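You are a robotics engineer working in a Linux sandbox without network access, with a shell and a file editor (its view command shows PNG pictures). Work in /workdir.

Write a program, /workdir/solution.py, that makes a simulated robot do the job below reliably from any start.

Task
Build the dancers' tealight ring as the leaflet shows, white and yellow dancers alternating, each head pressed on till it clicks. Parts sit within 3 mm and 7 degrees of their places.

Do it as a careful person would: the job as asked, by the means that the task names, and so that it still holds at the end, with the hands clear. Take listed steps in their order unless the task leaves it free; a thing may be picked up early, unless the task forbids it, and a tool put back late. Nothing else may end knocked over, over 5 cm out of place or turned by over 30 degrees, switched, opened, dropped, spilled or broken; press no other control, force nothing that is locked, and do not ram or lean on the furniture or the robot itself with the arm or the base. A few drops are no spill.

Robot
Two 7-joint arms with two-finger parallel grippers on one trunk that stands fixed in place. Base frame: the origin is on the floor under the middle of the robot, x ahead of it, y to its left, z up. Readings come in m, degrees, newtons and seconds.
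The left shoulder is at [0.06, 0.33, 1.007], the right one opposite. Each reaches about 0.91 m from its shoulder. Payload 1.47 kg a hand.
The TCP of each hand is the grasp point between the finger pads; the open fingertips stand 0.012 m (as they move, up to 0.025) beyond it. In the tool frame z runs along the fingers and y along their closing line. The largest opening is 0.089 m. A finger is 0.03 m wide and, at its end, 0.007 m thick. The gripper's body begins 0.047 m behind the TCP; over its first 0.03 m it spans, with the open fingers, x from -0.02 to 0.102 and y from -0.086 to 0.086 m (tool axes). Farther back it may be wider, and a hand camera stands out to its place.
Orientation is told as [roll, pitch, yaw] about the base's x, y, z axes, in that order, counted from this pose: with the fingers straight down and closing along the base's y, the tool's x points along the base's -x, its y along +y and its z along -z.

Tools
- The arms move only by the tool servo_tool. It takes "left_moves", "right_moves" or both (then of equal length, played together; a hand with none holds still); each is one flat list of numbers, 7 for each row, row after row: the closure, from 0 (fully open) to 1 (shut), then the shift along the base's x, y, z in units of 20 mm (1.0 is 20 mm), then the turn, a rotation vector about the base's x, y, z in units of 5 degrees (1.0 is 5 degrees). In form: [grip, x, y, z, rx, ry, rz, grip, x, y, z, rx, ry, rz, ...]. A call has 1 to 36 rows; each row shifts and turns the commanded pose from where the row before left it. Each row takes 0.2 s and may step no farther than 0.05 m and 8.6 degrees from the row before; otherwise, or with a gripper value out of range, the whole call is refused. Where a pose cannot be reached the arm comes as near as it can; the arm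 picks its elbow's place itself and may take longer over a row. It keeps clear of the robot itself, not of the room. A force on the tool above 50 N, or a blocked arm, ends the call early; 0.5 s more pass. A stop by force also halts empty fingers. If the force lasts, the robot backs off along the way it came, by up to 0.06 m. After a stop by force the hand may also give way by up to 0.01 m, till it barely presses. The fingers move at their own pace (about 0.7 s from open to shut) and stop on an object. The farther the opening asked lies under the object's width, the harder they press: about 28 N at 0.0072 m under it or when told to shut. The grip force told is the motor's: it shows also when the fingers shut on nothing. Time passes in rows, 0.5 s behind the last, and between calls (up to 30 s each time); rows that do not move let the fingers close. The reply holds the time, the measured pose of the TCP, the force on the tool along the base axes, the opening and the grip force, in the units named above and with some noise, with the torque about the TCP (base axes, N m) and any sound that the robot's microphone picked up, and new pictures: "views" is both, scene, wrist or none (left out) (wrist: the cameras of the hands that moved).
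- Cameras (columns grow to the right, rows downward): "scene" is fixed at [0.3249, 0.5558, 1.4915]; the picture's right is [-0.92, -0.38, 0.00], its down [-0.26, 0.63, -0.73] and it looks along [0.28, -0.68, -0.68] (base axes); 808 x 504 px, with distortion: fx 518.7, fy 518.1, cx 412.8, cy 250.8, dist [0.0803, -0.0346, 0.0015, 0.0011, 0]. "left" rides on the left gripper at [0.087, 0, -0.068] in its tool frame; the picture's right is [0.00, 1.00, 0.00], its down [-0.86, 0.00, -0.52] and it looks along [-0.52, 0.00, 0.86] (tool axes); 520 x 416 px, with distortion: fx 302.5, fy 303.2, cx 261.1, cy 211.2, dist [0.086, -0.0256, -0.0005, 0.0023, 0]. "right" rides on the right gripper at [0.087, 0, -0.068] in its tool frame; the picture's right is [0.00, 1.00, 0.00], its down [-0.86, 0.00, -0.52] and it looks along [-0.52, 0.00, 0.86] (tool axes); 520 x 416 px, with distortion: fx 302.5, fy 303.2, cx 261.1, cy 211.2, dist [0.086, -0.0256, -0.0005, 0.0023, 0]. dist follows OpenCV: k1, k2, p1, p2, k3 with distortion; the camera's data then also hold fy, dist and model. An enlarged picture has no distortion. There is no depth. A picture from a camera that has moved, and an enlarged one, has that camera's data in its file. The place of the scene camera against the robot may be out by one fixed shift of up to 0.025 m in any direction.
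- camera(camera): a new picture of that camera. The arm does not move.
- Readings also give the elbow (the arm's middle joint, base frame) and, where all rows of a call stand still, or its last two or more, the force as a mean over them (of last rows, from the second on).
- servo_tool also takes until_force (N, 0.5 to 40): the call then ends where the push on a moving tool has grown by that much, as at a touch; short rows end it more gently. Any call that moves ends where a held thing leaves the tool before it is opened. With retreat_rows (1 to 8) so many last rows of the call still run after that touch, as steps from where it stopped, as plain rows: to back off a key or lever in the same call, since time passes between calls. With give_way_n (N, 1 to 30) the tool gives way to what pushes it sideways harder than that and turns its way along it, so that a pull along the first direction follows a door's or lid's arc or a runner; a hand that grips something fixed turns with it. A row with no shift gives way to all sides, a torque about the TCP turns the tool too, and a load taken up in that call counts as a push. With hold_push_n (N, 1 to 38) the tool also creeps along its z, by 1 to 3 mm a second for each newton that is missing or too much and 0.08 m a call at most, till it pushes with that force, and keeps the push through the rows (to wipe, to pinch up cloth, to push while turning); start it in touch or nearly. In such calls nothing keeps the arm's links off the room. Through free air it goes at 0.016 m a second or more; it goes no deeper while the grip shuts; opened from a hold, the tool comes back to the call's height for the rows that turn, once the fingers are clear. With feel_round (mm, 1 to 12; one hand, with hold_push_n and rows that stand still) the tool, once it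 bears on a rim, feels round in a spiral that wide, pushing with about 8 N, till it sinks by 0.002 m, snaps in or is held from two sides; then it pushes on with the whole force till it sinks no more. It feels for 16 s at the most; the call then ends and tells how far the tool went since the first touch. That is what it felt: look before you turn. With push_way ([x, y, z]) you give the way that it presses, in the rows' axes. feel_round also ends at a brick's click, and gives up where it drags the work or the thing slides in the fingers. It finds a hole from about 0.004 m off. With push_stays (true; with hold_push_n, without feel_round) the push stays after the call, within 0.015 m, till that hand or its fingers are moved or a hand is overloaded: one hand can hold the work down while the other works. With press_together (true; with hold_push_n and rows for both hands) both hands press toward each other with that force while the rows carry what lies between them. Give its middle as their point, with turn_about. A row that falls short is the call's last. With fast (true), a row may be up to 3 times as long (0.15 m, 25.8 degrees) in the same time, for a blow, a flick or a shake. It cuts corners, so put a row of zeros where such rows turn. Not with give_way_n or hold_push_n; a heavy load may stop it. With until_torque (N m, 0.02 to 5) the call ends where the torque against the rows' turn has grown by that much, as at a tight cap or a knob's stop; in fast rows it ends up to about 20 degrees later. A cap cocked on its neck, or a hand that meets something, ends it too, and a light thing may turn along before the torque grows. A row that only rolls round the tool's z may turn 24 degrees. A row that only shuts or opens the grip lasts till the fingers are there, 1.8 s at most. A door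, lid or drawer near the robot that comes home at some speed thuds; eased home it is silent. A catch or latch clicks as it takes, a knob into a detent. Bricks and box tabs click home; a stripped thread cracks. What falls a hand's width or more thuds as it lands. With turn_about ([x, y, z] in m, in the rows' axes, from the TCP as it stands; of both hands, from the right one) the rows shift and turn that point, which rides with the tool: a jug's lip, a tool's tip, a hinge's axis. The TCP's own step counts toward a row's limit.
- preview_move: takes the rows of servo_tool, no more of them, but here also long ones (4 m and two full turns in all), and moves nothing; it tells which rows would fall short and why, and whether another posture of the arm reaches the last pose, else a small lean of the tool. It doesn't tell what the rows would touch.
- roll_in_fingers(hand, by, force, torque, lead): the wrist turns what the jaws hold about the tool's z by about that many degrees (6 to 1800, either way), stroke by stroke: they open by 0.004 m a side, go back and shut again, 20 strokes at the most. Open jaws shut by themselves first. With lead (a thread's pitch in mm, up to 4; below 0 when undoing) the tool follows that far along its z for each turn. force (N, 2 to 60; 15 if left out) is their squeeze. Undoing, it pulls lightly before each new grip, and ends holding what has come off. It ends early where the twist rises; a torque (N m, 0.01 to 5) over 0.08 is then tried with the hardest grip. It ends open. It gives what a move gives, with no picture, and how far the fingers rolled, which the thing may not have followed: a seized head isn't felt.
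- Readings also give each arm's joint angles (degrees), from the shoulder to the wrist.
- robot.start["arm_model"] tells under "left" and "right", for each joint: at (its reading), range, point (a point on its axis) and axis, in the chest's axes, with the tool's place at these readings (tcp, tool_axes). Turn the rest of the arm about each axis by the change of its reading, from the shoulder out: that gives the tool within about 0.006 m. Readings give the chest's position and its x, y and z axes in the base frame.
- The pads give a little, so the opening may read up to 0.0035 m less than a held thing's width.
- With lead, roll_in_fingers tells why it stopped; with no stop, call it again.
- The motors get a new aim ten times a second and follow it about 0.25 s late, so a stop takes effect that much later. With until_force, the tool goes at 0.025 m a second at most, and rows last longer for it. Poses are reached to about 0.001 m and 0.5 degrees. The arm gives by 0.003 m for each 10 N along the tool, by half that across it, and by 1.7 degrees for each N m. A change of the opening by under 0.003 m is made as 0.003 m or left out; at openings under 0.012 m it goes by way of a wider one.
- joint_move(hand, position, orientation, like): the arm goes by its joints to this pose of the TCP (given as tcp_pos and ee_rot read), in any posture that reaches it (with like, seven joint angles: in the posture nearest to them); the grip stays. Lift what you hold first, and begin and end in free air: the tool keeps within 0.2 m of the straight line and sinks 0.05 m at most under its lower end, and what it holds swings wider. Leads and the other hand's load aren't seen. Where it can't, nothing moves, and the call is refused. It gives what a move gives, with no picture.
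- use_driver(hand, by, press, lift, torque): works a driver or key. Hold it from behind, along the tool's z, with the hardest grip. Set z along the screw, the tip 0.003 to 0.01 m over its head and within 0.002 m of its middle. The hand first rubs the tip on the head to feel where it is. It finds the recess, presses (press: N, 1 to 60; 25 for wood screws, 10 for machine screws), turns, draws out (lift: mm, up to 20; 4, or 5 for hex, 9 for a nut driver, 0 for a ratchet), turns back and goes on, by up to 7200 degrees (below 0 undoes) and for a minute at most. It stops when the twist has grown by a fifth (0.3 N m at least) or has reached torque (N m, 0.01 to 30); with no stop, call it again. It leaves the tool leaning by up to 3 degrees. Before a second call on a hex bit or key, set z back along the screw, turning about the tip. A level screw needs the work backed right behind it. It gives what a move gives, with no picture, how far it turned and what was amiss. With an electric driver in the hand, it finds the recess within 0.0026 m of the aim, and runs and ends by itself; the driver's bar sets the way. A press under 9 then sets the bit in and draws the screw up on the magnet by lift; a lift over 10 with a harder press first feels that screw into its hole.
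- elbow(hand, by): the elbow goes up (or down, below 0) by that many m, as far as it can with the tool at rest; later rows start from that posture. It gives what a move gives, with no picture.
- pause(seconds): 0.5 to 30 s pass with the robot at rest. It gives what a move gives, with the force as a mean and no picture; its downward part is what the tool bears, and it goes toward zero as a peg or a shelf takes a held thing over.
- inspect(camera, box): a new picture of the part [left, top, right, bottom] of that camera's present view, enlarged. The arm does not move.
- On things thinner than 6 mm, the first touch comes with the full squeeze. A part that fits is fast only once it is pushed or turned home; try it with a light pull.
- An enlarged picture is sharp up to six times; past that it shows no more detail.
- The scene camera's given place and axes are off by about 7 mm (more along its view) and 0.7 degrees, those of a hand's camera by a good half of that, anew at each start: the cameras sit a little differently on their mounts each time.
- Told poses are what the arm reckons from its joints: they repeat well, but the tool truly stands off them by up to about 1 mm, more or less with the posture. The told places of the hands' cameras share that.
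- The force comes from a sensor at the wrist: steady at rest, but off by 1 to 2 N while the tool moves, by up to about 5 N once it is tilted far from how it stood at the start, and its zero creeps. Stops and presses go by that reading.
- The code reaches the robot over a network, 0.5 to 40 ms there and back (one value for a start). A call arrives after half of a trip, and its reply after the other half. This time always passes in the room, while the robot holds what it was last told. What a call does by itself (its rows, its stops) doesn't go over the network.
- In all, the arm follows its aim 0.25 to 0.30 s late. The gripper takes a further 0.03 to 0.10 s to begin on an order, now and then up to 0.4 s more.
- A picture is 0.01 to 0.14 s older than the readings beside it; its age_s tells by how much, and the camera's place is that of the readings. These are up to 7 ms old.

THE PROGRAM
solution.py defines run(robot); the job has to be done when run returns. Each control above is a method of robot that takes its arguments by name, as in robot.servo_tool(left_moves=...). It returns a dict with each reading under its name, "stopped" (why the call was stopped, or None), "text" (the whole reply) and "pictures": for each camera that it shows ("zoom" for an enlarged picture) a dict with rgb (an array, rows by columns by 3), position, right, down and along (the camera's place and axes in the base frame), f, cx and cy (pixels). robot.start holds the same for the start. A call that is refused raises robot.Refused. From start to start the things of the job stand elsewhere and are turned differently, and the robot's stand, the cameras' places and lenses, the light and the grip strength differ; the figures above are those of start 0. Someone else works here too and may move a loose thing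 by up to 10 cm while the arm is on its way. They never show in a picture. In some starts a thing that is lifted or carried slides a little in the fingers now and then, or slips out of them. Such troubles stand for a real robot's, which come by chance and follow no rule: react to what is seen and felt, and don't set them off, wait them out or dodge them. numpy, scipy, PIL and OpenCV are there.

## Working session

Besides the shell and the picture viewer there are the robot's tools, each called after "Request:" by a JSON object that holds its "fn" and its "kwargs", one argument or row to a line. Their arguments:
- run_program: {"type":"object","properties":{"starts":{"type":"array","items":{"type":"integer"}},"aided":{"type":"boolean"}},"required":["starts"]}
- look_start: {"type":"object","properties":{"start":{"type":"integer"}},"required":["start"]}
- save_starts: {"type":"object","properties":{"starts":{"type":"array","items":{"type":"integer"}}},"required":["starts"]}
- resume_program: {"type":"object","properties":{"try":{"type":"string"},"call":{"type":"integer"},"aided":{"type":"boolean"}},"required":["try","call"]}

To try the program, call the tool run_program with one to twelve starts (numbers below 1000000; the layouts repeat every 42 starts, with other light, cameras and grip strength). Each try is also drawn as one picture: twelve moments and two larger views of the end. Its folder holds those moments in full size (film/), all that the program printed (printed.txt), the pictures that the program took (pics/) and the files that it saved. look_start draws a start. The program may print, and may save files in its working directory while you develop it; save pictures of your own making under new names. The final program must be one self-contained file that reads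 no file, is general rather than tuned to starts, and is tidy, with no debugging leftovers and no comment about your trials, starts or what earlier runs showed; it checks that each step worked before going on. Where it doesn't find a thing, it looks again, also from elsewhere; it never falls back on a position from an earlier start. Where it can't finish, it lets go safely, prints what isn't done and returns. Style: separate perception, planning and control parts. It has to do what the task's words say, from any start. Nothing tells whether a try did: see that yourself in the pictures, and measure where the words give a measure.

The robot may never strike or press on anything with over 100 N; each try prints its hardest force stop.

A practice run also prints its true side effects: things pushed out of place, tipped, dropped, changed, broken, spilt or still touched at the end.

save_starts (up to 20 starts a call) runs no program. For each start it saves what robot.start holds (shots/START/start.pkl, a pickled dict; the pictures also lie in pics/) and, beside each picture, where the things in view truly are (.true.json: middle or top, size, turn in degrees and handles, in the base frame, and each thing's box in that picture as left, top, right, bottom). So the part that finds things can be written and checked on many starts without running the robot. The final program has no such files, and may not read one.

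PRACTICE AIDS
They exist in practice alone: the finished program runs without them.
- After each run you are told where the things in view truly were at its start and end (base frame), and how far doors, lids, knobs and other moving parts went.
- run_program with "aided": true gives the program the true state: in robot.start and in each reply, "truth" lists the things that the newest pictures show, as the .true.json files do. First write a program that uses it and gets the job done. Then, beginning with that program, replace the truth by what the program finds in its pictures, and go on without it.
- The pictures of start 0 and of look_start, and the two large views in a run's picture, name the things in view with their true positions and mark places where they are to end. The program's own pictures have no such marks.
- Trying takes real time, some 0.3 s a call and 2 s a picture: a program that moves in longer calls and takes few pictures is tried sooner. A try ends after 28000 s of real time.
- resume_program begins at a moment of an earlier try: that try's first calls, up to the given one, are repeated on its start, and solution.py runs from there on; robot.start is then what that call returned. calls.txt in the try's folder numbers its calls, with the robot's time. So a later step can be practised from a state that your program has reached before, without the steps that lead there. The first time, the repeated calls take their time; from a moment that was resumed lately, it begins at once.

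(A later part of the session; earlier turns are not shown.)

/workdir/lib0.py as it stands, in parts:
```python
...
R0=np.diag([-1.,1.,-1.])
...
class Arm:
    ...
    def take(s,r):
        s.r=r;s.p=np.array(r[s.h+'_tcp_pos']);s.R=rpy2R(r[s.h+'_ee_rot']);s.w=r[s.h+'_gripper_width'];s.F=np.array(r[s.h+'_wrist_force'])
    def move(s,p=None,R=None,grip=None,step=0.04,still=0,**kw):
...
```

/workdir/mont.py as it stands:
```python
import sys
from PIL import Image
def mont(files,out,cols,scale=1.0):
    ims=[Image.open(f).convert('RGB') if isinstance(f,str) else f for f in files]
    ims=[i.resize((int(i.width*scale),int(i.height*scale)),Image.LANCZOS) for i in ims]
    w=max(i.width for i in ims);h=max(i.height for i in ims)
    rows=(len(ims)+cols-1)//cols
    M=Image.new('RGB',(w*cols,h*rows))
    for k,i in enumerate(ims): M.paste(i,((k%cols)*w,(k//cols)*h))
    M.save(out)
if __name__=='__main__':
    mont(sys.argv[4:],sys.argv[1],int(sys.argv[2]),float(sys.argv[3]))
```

View /workdir/pics/a.png

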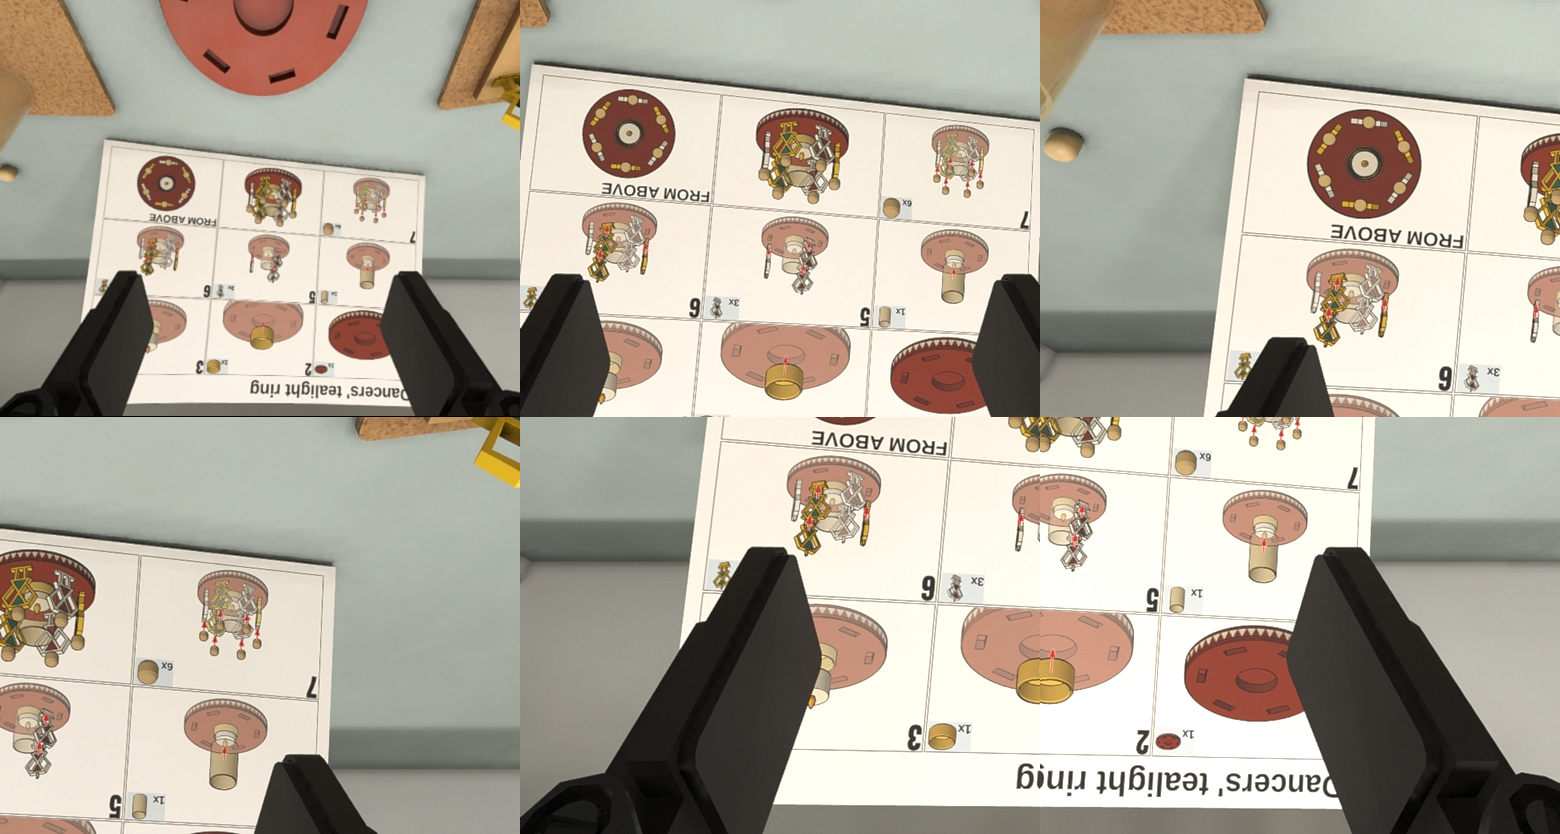

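View /workdir/pics/b.png

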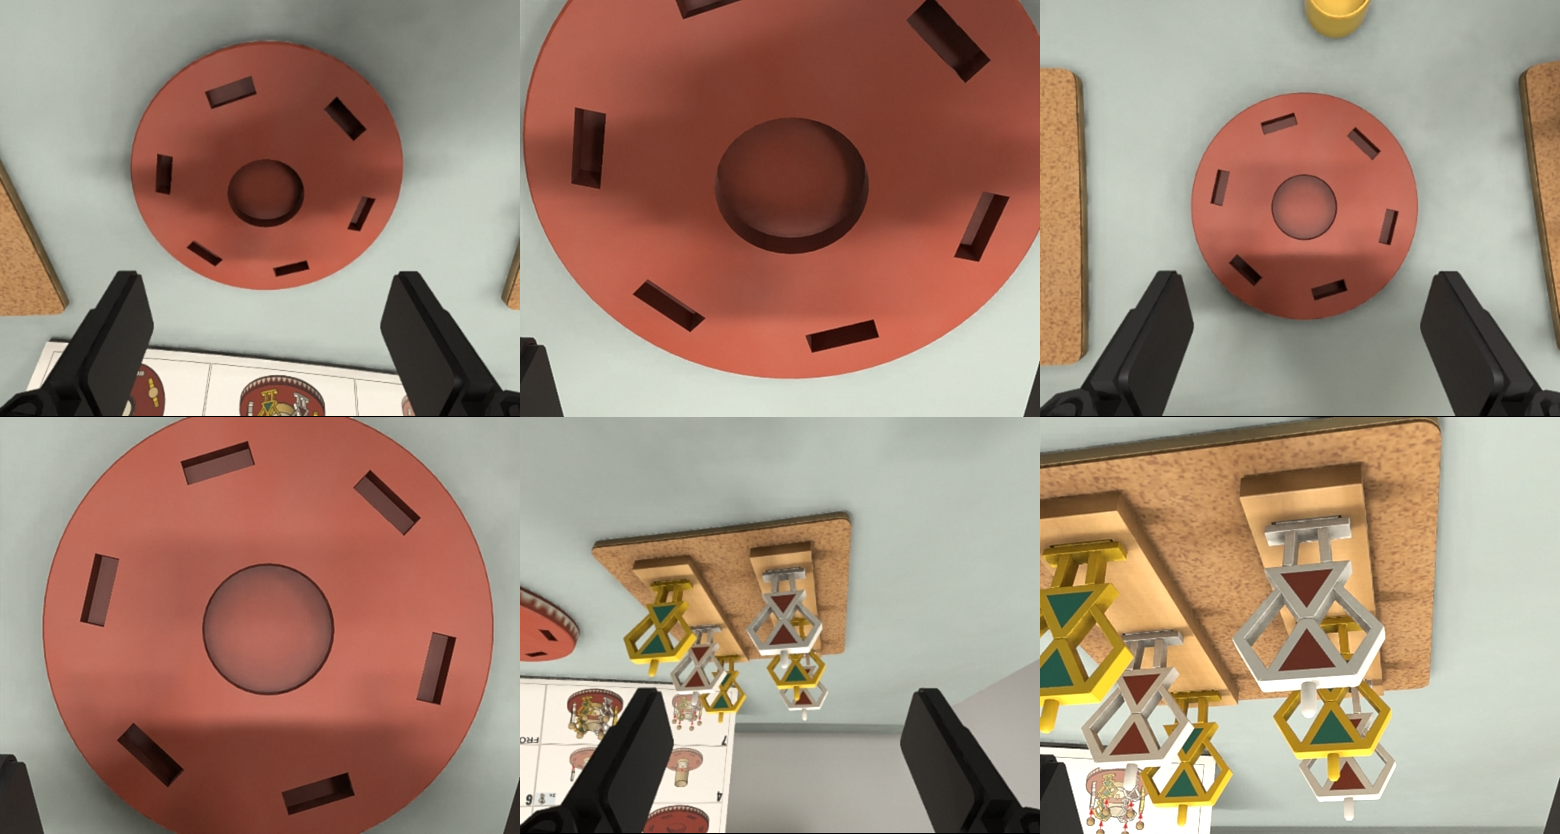

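View /workdir/pics/c.png

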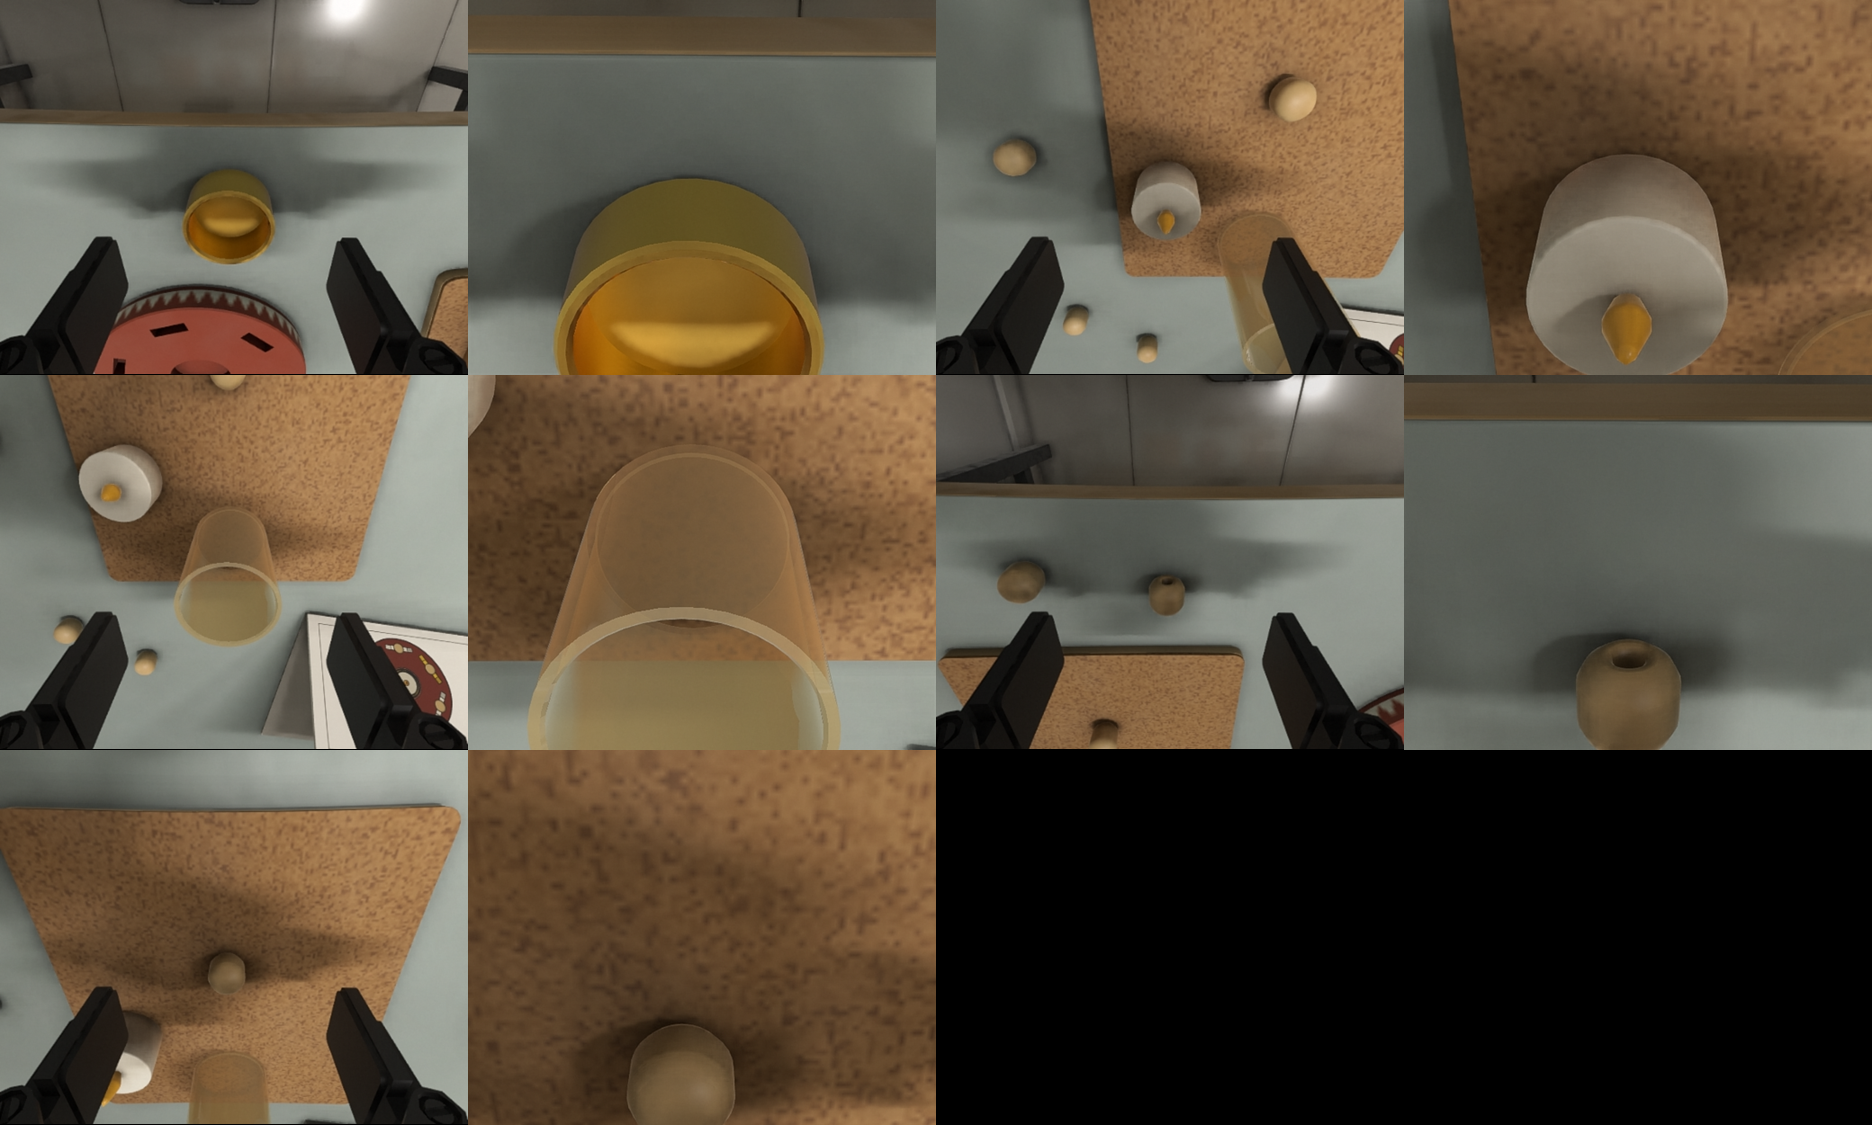

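```bash
cd /workdir; ls runs/003_start1/film; python3 mont.py pics/a.png 2 1 runs/003_start1/film/0[01]*.png runs/003_start1/film/0[9]*.png shots/1/pics/000_scene.png
python3 - <<'E'
import pickle,numpy as np
for i in range(20):
    s=pickle.load(open(f'shots/{i}/start.pkl','rb'))
    print(i,s['right_joint angles'],s['right_elbow'],s['left_joint angles'],s['left_elbow'])
E
```

```text
00_0s.png
01_5s.png
02_5s.png
03_11s.png
04_17s.png
05_17s.png
06_23s.png
07_23s.png
08_30s.png
09_36s.png
10_36s.png
11_37s.png
0 [77.7, -37.0, -46.3, 126.6, -26.1, 81.8, -137.9] [0.066, -0.4821, 1.2631] [38.2, -15.6, -1.4, 117.8, -0.4, 77.7, -143.0] [0.0389, 0.3479, 1.3031]
1 [-68.3, 28.6, 84.6, 104.1, -29.6, 75.1, -156.2] [0.1619, -0.445, 1.2619] [39.3, -16.2, -14.3, 117.7, -4.0, 78.0, -153.6] [0.0429, 0.3609, 1.303]
2 [42.3, -8.3, -13.5, 117.9, -2.1, 69.9, -150.3] [0.0742, -0.333, 1.3038] [37.2, -22.8, -15.5, 121.9, -6.0, 80.1, -156.2] [0.0149, 0.3819, 1.297]
3 [-60.6, 35.8, 87.6, 102.9, -36.6, 78.2, -144.9] [0.191, -0.4549, 1.2428] [61.2, -24.4, -22.8, 120.7, -9.3, 82.1, -138.5] [0.04, 0.407, 1.2939]
4 [69.4, -16.4, -55.9, 115.3, -14.1, 74.5, -161.7] [0.082, -0.3971, 1.2959] [39.0, -15.8, -14.6, 124.5, -4.2, 70.9, -153.7] [0.0438, 0.3601, 1.3031]
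5 [79.7, -32.7, -48.5, 126.6, -24.2, 77.6, -138.5] [0.076, -0.464, 1.272] [40.2, -7.1, -11.8, 122.0, -1.6, 64.9, -150.8] [0.0779, 0.3288, 1.304]
6 [67.5, -34.2, -50.4, 127.6, -26.3, 77.2, -151.3] [0.045, -0.4719, 1.2681] [4.3, 7.5, 24.0, 105.4, -3.4, 67.8, -150.6] [0.144, 0.3019, 1.291]
7 [53.1, -9.6, -24.4, 120.7, -4.2, 68.2, -149.4] [0.076, -0.344, 1.3038] [26.9, -25.9, -9.4, 125.7, -4.1, 80.0, -160.7] [-0.0088, 0.3749, 1.2931]
8 [22.8, -0.2, 4.4, 103.0, -0.1, 77.2, -152.9] [0.106, -0.3061, 1.3001] [79.6, -52.3, -42.9, 126.1, -32.8, 96.3, -133.8] [0.0579, 0.5408, 1.216]
9 [36.3, -6.8, -7.5, 119.2, -1.0, 67.5, -150.8] [0.0781, -0.325, 1.3041] [76.7, -21.2, -62.8, 117.4, -19.6, 73.5, -158.7] [0.086, 0.422, 1.2891]
10 [80.5, -30.3, -48.5, 124.1, -22.8, 78.1, -138.8] [0.08, -0.4529, 1.2771] [40.5, -7.4, -11.8, 119.4, -1.6, 67.9, -150.5] [0.0769, 0.3299, 1.304]
11 [98.6, -25.4, -85.5, 112.9, -27.1, 71.3, -157.3] [0.13, -0.443, 1.2729] [61.3, -25.3, -23.0, 121.0, -9.7, 82.6, -138.5] [0.0388, 0.412, 1.2931]
12 [86.0, -21.2, -50.7, 112.4, -16.5, 81.8, -140.2] [0.095, -0.4081, 1.2921] [58.2, -33.5, -32.2, 122.6, -17.1, 86.8, -148.4] [0.0178, 0.451, 1.2759]
13 [-71.5, 27.0, 98.9, 112.5, -27.8, 74.0, -143.3] [0.149, -0.433, 1.2719] [39.4, -12.3, -13.6, 124.9, -3.2, 67.2, -152.7] [0.058, 0.3479, 1.3037]
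14 [-75.0, -21.9, 58.6, 120.9, 19.5, 71.9, 155.4] [0.082, -0.238, 1.2888] [39.8, -13.6, -1.8, 114.0, -0.4, 79.5, -141.9] [0.0471, 0.343, 1.304]
15 [106.1, -38.0, -73.3, 115.4, -36.8, 79.8, -135.4] [0.1548, -0.4783, 1.247] [75.2, -15.2, -44.3, 119.9, -11.1, 71.5, -144.6] [0.085, 0.378, 1.3]
16 [47.4, -19.5, -11.0, 119.9, -3.6, 79.3, -142.2] [0.0339, -0.3732, 1.3] [33.0, -20.5, -17.7, 128.0, -6.4, 71.7, -161.5] [0.0222, 0.374, 1.299]
17 [74.3, -41.0, -42.0, 124.2, -26.1, 88.8, -139.3] [0.0499, -0.4958, 1.2539] [37.8, -13.7, -0.1, 112.0, -0.1, 81.8, -142.3] [0.045, 0.341, 1.3042]
18 [37.0, -8.4, 3.6, 107.6, 0.5, 80.9, -139.6] [0.0647, -0.322, 1.305] [90.4, -26.0, -74.0, 110.6, -25.4, 78.2, -156.4] [0.1107, 0.4448, 1.2772]
19 [68.6, -23.6, -55.6, 118.4, -19.9, 76.3, -159.8] [0.0669, -0.43, 1.2869] [37.0, -10.8, 2.2, 110.2, 0.5, 80.5, -140.9] [0.056, 0.3308, 1.305]
```

View /workdir/pics/a.png

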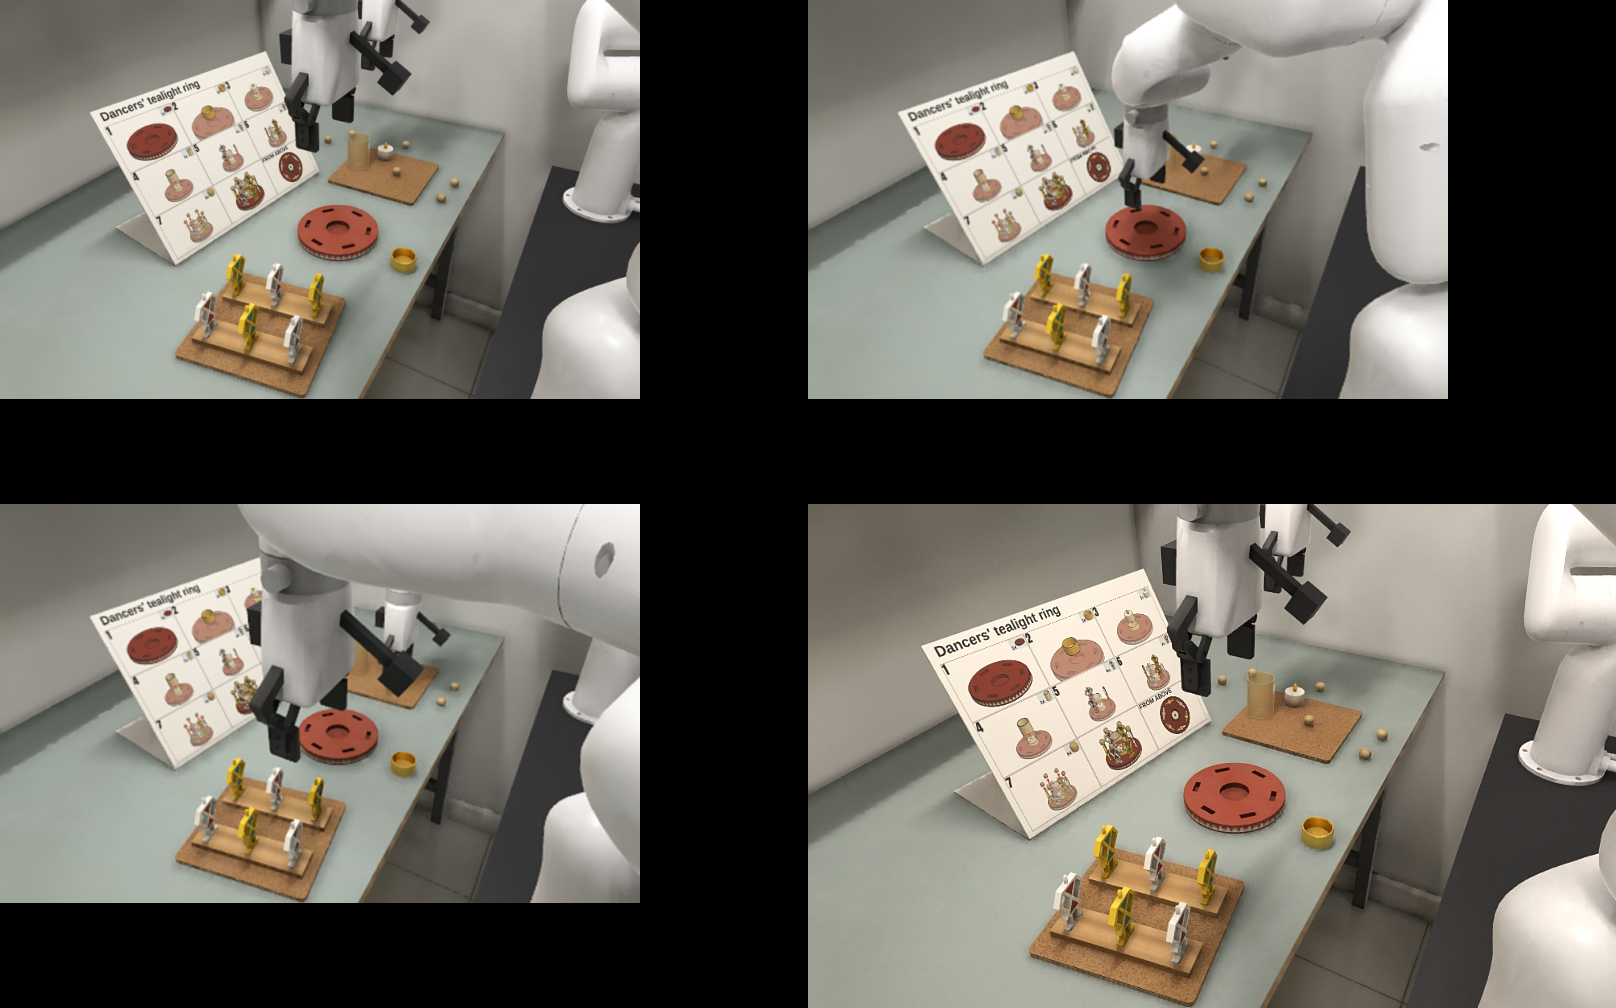

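```bash
cd /workdir; cat > geo.py <<'E'
import numpy as np, cv2, json, pickle
from PIL import Image
class Cam:
    def __init__(s,d):
        s.p=np.array(d['position'],float);s.R=np.array([d['right'],d['down'],d['along']],float).T
        u,_,vt=np.linalg.svd(s.R);s.R=u@vt
        s.K=np.array([[d['f'],0,d['cx']],[0,d.get('fy',d['f']),d['cy']],[0,0,1.]]);s.D=np.array(d.get('dist',np.zeros(5)),float);s.rgb=d.get('rgb')
    def proj(s,P):
        P=np.asarray(P,float).reshape(-1,3);c=(P-s.p)@s.R
        return cv2.projectPoints(c,np.zeros(3),np.zeros(3),s.K,s.D)[0].reshape(-1,2)
    def ray(s,uv):
        n=cv2.undistortPoints(np.asarray(uv,float).reshape(-1,1,2),s.K,s.D).reshape(-1,2)
        return np.c_[n,np.ones(len(n))]@s.R.T
    def hit(s,uv,z):
        r=s.ray(uv);return s.p+r*((z-s.p[2])/r[:,2])[:,None]
def load(f):
    d=json.load(open(f.replace('.png','.json')));d['rgb']=np.array(Image.open(f).convert('RGB'));return Cam(d)
def ortho(c,z,x0,x1,y0,y1,res):
    xs=np.arange(x1,x0,-res);ys=np.arange(y1,y0,-res)
    X,Y=np.meshgrid(xs,ys,indexing='ij');P=np.c_[X.ravel(),Y.ravel(),np.full(X.size,z)]
    cc=(P-c.p)@c.R;n=cc[:,:2]/np.maximum(cc[:,2:],1e-3);r2=(n**2).sum(1);k1,k2,p1,p2,_=c.D
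    f=1+k1*r2+k2*r2*r2;x=n[:,0]*f+2*p1*n[:,0]*n[:,1]+p2*(r2+2*n[:,0]**2);y=n[:,1]*f+p1*(r2+2*n[:,1]**2)+2*p2*n[:,0]*n[:,1]
    u=c.K[0,0]*x+c.K[0,2];v=c.K[1,1]*y+c.K[1,2];u[r2>2]=-5
    return cv2.remap(c.rgb,u.reshape(X.shape).astype('f4'),v.reshape(X.shape).astype('f4'),cv2.INTER_LINEAR)
E
python3 - <<'E'
from geo import *
from mont import mont
ims=[]
for i in (1,3,7,11,14,18):
    c=load(f'shots/{i}/pics/000_scene.png')
    o=ortho(c,0.74,0.2,1.3,-0.8,0.7,0.0025).copy()
    for x in np.arange(0.2,1.31,0.1): cv2.line(o,(0,int((1.3-x)/0.0025)),(600,int((1.3-x)/0.0025)),(0,0,255) if abs(x-0.5)>.01 else (255,0,0),1)
    for y in np.arange(-0.8,0.71,0.1): cv2.line(o,(int((0.7-y)/0.0025),0),(int((0.7-y)/0.0025),600),(0,0,255) if abs(y)>.01 else (255,0,0),1)
    ims.append(Image.fromarray(o))
mont(ims,'pics/a.png',3)
E
```

```text
(no output)
```

View /workdir/pics/a.png

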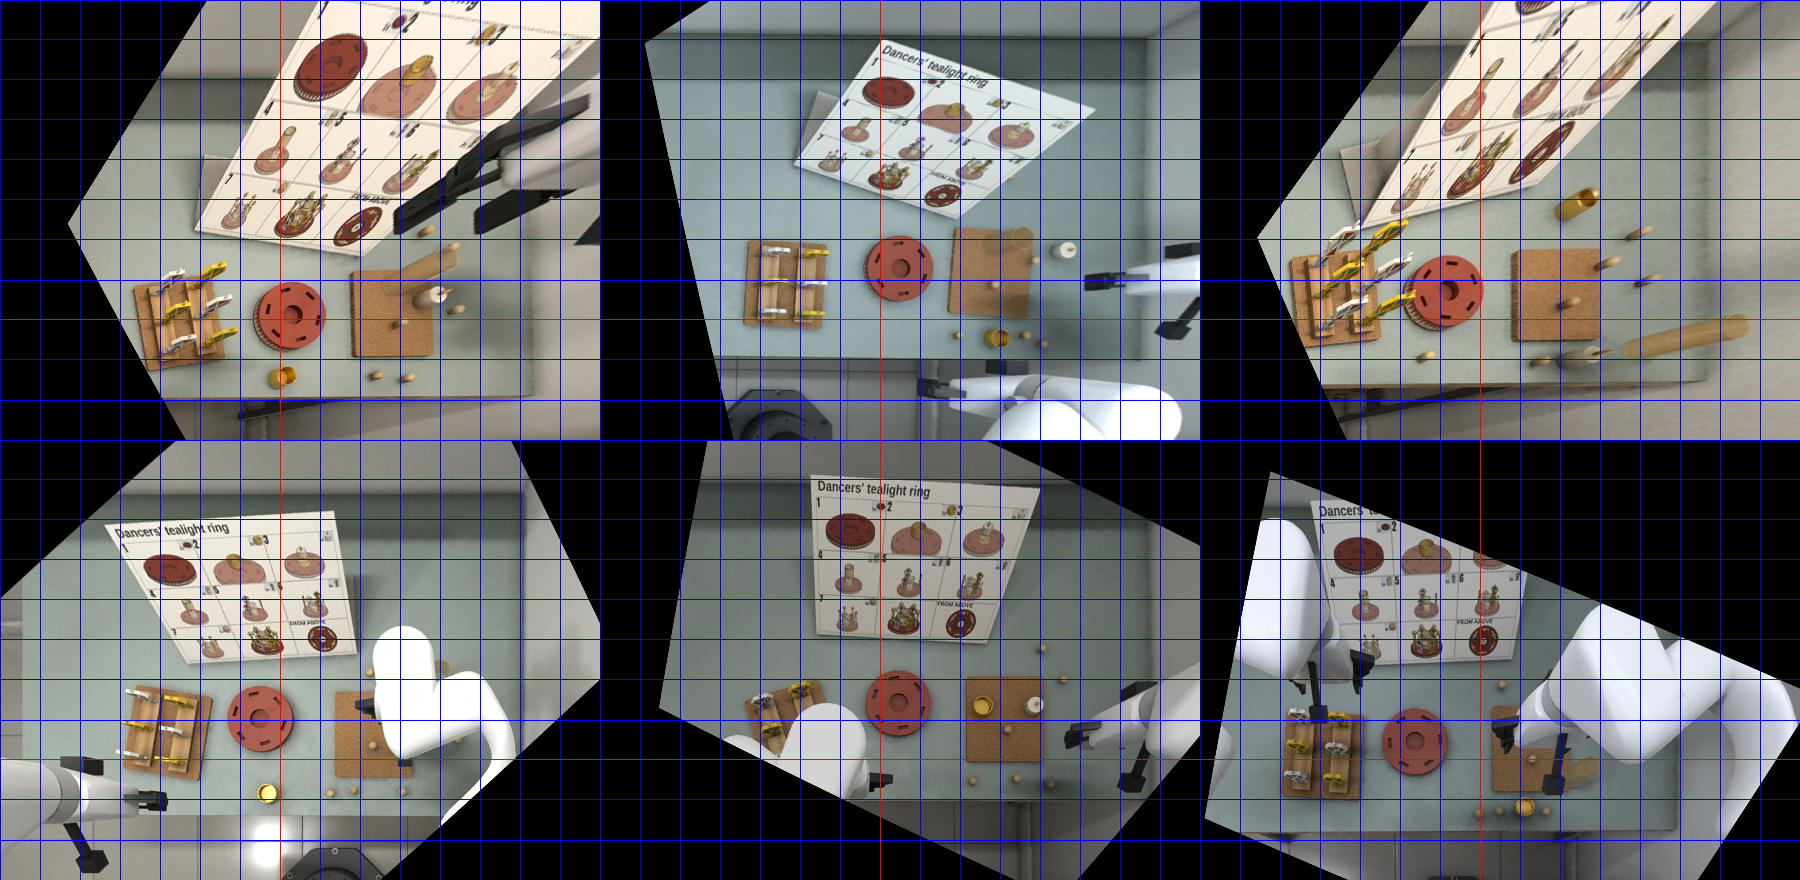

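```bash
cd /workdir
cat > kin.py <<'E'
import numpy as np
from scipy.spatial.transform import Rotation as Rot
def rotm(a,t):
    K=np.array([[0,-a[2],a[1]],[a[2],0,-a[0]],[-a[1],a[0],0]]);return np.eye(3)+np.sin(t)*K+(1-np.cos(t))*K@K
class Kin:
    def __init__(s,start,h):
        m=start['arm_model'][h];C=np.array(start['chest axes']).T;o=np.array(start['chest position'])
        s.at=np.array(m['at']);s.rng=np.array(m['range']);s.pt=np.array(m['point'])+o;s.ax=np.array(m['axis']);s.ax/=np.linalg.norm(s.ax,axis=1)[:,None]
        s.tcp=np.array(m['tcp'])+o;s.Rt=np.array(m['tool_axes']).T
    def fk(s,q):
        R=np.eye(3);t=np.zeros(3);P=[];A=[]
        for i in range(7):
            P.append(R@s.pt[i]+t);A.append(R@s.ax[i])
            Ri=rotm(s.ax[i],np.radians(q[i]-s.at[i]));t=R@(s.pt[i]-Ri@s.pt[i])+t;R=R@Ri
        return R@s.tcp+t,R@s.Rt,np.array(P),np.array(A)
    def ik(s,p,R,q0,q3=0.):
        q=np.array(q0,float);q[2]=q3;fr=[0,1,3,4,5,6]
        for it in range(60):
            pp,RR,P,A=s.fk(q);e=np.r_[p-pp,0.3*Rot.from_matrix(R@RR.T).as_rotvec()]
            if np.abs(e).max()<1e-5:break
            J=np.r_[np.cross(A,pp-P).T,0.3*A.T][:,fr]
            d=np.linalg.solve(J.T@J+1e-5*np.eye(6),J.T@e);d*=min(1,0.4/np.abs(d).max());q[fr]+=np.degrees(d)
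        return q,np.abs(e).max()
def tool(phi,pitch=0):
    return Rot.from_euler('z',phi-180,degrees=True).as_matrix()@Rot.from_euler('y',pitch,degrees=True).as_matrix()@np.diag([-1.,1,-1])
E
python3 - <<'E'
import pickle,numpy as np
from kin import *
np.set_printoptions(precision=4,suppress=True,linewidth=150)
for i in (0,1,14):
  s=pickle.load(open(f'shots/{i}/start.pkl','rb'))
  for h in('left','right'):
    k=Kin(s,h);p,R,P,A=k.fk(np.zeros(7));print(h,p,R.ravel());
    if i==0:print(np.c_[P,A])
E
cat lib0.py kin.py > solution.py; cat >> solution.py <<'E'
def R2rpy(R): return [float(v) for v in Rot.from_matrix(R@R0.T).as_euler('xyz',degrees=True)]
def run(robot):
    np.set_printoptions(precision=4,suppress=True,linewidth=150)
    T=robot.start['truth']
    L=Arm(robot,'left');A=Arm(robot,'right');K=Kin(robot.start,'right');KL=Kin(robot.start,'left')
    def jm(a,K,p,R):
        az=np.degrees(np.arctan2(p[1]-K.pt[0][1],p[0]-K.pt[0][0]))*K.ax[0][2]
        q,e=K.ik(np.array(p),R,[az,10,0,100,0,70,0]);print('ik',q,e)
        t=a.r['clock']
        try:
            r=robot.joint_move(hand=a.h,position=[float(v) for v in p],orientation=R2rpy(R),like=[float(v) for v in q]);a.take(r);print('JM',r['clock']-t,r['stopped'],a.p-p,r[a.h+'_joint angles'],r[a.h+'_elbow']);return r
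        except robot.Refused as e: print('refused',e)
    r=jm(L,KL,[0.40,0.45,1.0],tool(0));print(r['text'])
    r=jm(A,K,[0.5,-0.2,1.0],tool(90))
    print(robot.preview_move(right_moves=[0,10,0,-5,0,0,0, 0,20,0,0,0,0,0])['text'])
    for p in ([0.35,-0.3,0.95],[0.35,0.1,0.92],[0.6,0.0,0.9],[0.75,-0.35,0.9],[0.36,-0.3,0.9],[0.5,-0.2,0.9]):
        r=A.move(p,tool(90));print('   elbow',r['right_elbow'],r['clock'])
    def raw(row,n=1,**kw):
        r=robot.servo_tool(right_moves=row*n,views='none',**kw);A.take(r);print(row,n,'->',A.p,r['right_ee_rot'],r['right_gripper_width'],r['clock'],A.F)
    raw([0]*7);raw([0]*7,3)
    for k in range(4):raw([0,0.015,0,0,0,0,0])
    for k in range(4):raw([0,-0.015,0,0,0,0,0])
    for k in range(3):raw([0,0,0.015,0,0.04,0,0])
    raw([0,2,0,0,0,0,0],2);raw([0,-2,0,0,0,0,0],2);raw([0,0,2,0,0,0,0],2);raw([0,0,-2,0,0,0,0],2);raw([0,0,0,2,0,0,0],2);raw([0,0,0,-2,0,0,0],2);raw([0]*7,3)
    for g in (0.25,0.5,0.7,0.8,0.9,1.0,0.8,0):
        raw([g,0,0,0,0,0,0])
    for p in ([0.35,-0.3,0.95],[0.35,0.1,0.92],[0.75,-0.35,0.9]):
        jm(A,K,p,tool(90));raw([0]*7)
E
```

```text
left [-0.0412  0.3301  1.8893] [-1.      0.     -0.0002 -0.     -1.      0.     -0.0002  0.      1.    ]
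[[ 0.06    0.3302  1.0071  0.      0.     -1.    ]
 [ 0.06    0.3302  1.0071 -0.0001  1.      0.    ]
 [ 0.06    0.3302  1.3001  0.0002 -0.     -1.    ]
 [ 0.1125  0.3302  1.3001  0.      1.     -0.    ]
 [ 0.0349  0.3302  1.6425  0.0001 -0.0001 -1.    ]
 [ 0.0349  0.3302  1.6425 -0.0001  1.     -0.    ]
 [-0.0412  0.3302  1.7395  0.0002 -0.     -1.    ]]
right [-0.041  -0.3296  1.8895] [-1.      0.0001 -0.     -0.0001 -1.      0.0002 -0.      0.0002  1.    ]
[[ 0.06   -0.3298  1.0071  0.      0.      1.    ]
 [ 0.06   -0.3298  1.0071  0.      1.      0.    ]
 [ 0.06   -0.3298  1.3001 -0.0001 -0.      1.    ]
 [ 0.1125 -0.3298  1.3001  0.      1.     -0.0001]
 [ 0.035  -0.3297  1.6426  0.      0.0001  1.    ]
 [ 0.035  -0.3297  1.6426  0.      1.     -0.0001]
 [-0.041  -0.3297  1.7397 -0.      0.0002  1.    ]]
left [-0.041   0.3299  1.8894] [-1.     -0.      0.0002  0.     -1.      0.0001  0.0002  0.0001  1.    ]
right [-0.041  -0.3301  1.8894] [-1.     -0.0001  0.0002  0.0001 -1.      0.      0.0002  0.      1.    ]
left [-0.041   0.3299  1.8891] [-1.      0.     -0.0001 -0.     -1.     -0.     -0.0001 -0.      1.    ]
right [-0.0411 -0.3302  1.889 ] [-1.     -0.     -0.0001  0.     -1.     -0.     -0.0001 -0.      1.    ]
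```

Request:
{"fn": "run_program", "kwargs": {
  "starts": [1],
  "aided": true
}}

```text
start 1: the program ran to its end; ended at 54 s after 43 calls; force stops 1, the hardest at 50 N; side effects: none; picture: runs/004_start1/film.png
truly, at the start (base frame, m): slotted disc middle [0.492, 0.018, 0.749], turned -73.0 degrees; dancer middle [0.405, 0.316, 0.791], turned -81.0 degrees; dancer middle [0.474, 0.327, 0.791], turned -81.0 degrees; dancer middle [0.543, 0.338, 0.791], turned -81.0 degrees; dancer middle [0.558, 0.249, 0.791], turned -81.0 degrees; dancer middle [0.489, 0.238, 0.791], turned -81.0 degrees; dancer middle [0.42, 0.227, 0.791], turned -81.0 degrees; brass holder middle [0.345, 0.04, 0.752], turned 33.0 degrees; battery tealight middle [0.527, -0.3, 0.77], turned -89.0 degrees; clear tube shade middle [0.572, -0.238, 0.785], turned -89.0 degrees; bead head middle [0.349, -0.193, 0.749], turned -91.0 degrees; bead head middle [0.699, -0.319, 0.749], turned -121.0 degrees; bead head middle [0.658, -0.378, 0.749], turned -146.0 degrees; bead head middle [0.341, -0.267, 0.749], turned 2.0 degrees; bead head middle [0.472, -0.238, 0.757], turned -89.0 degrees; bead head middle [0.506, -0.387, 0.749], turned -143.0 degrees
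truly, at the end (base frame, m): slotted disc middle [0.492, 0.018, 0.749], turned -73.0 degrees; dancer middle [0.405, 0.316, 0.791], turned -81.0 degrees; dancer middle [0.474, 0.327, 0.791], turned -81.0 degrees; dancer middle [0.543, 0.338, 0.791], turned -81.0 degrees; dancer middle [0.558, 0.249, 0.791], turned -81.0 degrees; dancer middle [0.489, 0.238, 0.791], turned -81.0 degrees; dancer middle [0.42, 0.227, 0.791], turned -81.0 degrees; brass holder middle [0.345, 0.04, 0.752], turned 33.0 degrees; battery tealight middle [0.527, -0.3, 0.77], turned -89.0 degrees; clear tube shade middle [0.572, -0.238, 0.785], turned -89.0 degrees; bead head middle [0.349, -0.193, 0.749], turned -91.0 degrees; bead head middle [0.699, -0.319, 0.749], turned -121.0 degrees; bead head middle [0.658, -0.378, 0.749], turned -146.0 degrees; bead head middle [0.341, -0.267, 0.749], turned 2.0 degrees; bead head middle [0.472, -0.238, 0.757], turned -89.0 degrees; bead head middle [0.506, -0.387, 0.749], turned -143.0 degrees
0.0887 30.5 [ 0.2 -0.2 -0.3]
[0, -2, 0, 0, 0, 0, 0] 2 -> [ 0.4998 -0.1985  0.9003] [0.0, 0.5, -90.0] 0.0887 31.6 [-0.2  0.4  0.1]
[0, 0, 2, 0, 0, 0, 0] 2 -> [ 0.5002 -0.1181  0.9007] [-0.1, 0.4, -90.0] 0.0887 32.6 [0.2 0.5 0.4]
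[0, 0, -2, 0, 0, 0, 0] 2 -> [ 0.5    -0.1987  0.9002] [0.0, 0.6, -90.0] 0.0887 33.6 [-0.2 -0.1  0.2]
[0, 0, 0, 2, 0, 0, 0] 2 -> [ 0.4999 -0.1981  0.9805] [0.0, 0.5, -90.0] 0.0887 34.5 [ 0.3 -0.5 -0.1]
[0, 0, 0, -2, 0, 0, 0] 2 -> [ 0.5    -0.1986  0.9007] [-0.2, 0.5, -90.0] 0.0887 35.7 [-0.3 -0.2 -0.2]
[0, 0, 0, 0, 0, 0, 0] 3 -> [ 0.5003 -0.1983  0.9006] [-0.1, 0.5, -90.0] 0.0887 36.8 [ 0.  -0.2  0. ]
[0.25, 0, 0, 0, 0, 0, 0] 1 -> [ 0.5003 -0.1983  0.9006] [-0.1, 0.5, -90.0] 0.0669 37.8 [0. 0. 0.]
[0.5, 0, 0, 0, 0, 0, 0] 1 -> [ 0.5003 -0.1983  0.9006] [-0.1, 0.5, -90.0] 0.0448 39.0 [ 0.1 -0.2  0.1]
[0.7, 0, 0, 0, 0, 0, 0] 1 -> [ 0.5003 -0.1983  0.9006] [-0.1, 0.5, -90.0] 0.0268 39.9 [ 0.  -0.5  0.2]
[0.8, 0, 0, 0, 0, 0, 0] 1 -> [ 0.5003 -0.1983  0.9006] [-0.1, 0.5, -90.0] 0.0181 40.9 [-0.1 -0.2 -0.2]
[0.9, 0, 0, 0, 0, 0, 0] 1 -> [ 0.5003 -0.1983  0.9006] [-0.1, 0.5, -90.0] 0.008 41.8 [ 0.2 -0.5 -0.2]
[1.0, 0, 0, 0, 0, 0, 0] 1 -> [ 0.5003 -0.1983  0.9006] [-0.1, 0.5, -90.0] 0.0 42.8 [ 0.1 -0.3  0.1]
[0.8, 0, 0, 0, 0, 0, 0] 1 -> [ 0.5003 -0.1983  0.9006] [-0.1, 0.5, -90.0] 0.0181 43.8 [ 0.  -0.4 -0.1]
[0, 0, 0, 0, 0, 0, 0] 1 -> [ 0.5003 -0.1983  0.9006] [-0.1, 0.5, -90.0] 0.0887 44.9 [ 0.1 -0.2  0. ]
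ik [  5.9323 -35.2787   0.     151.1497   0.0045  64.1194 -84.0789] 6.66130933746345e-09
JM 1.5 None [-0.0003  0.      0.0002] [6.6, -35.6, -0.6, 151.4, -0.5, 63.9, -83.6] [-0.0669, -0.3451, 1.2761]
[0, 0, 0, 0, 0, 0, 0] 1 -> [ 0.3498 -0.2999  0.9502] [0.1, -0.1, -90.0] 0.0887 47.2 [ 0.2 -0.1  0. ]
ik [ 56.0065  11.8095   0.     110.2692   0.0073  57.9116 -34.0047] 9.60912387659718e-07
JM 2.5 None [ 0.0005  0.     -0.0004] [53.7, 11.9, 2.4, 110.2, -0.6, 58.0, -33.6] [0.1238, -0.239, 1.2829]
[0, 0, 0, 0, 0, 0, 0] 1 -> [0.3505 0.0999 0.9195] [0.0, -0.1, -90.0] 0.0887 51.3 [ 0.2 -0.3  0.1]
ik [ -1.6484  51.9748   0.      50.6525   0.0065  77.3628 -91.6564] 4.184686913766278e-06
JM 1.7000000000000028 stopped (right hand): the force on the tool passed its limit at 50 N (the readings are from after the stop); the commanded pose is now the measured one [-0.0475  0.1709  0.0161] [12.6, 42.0, 1.0, 65.2, -0.6, 73.1, -76.6] [0.2889, -0.2781, 1.1899]
[0, 0, 0, 0, 0, 0, 0] 1 -> [ 0.7013 -0.1788  0.9159] [-0.3, -0.3, -90.1] 0.0887 53.8 [ 0.  -0.1  0. ]
```

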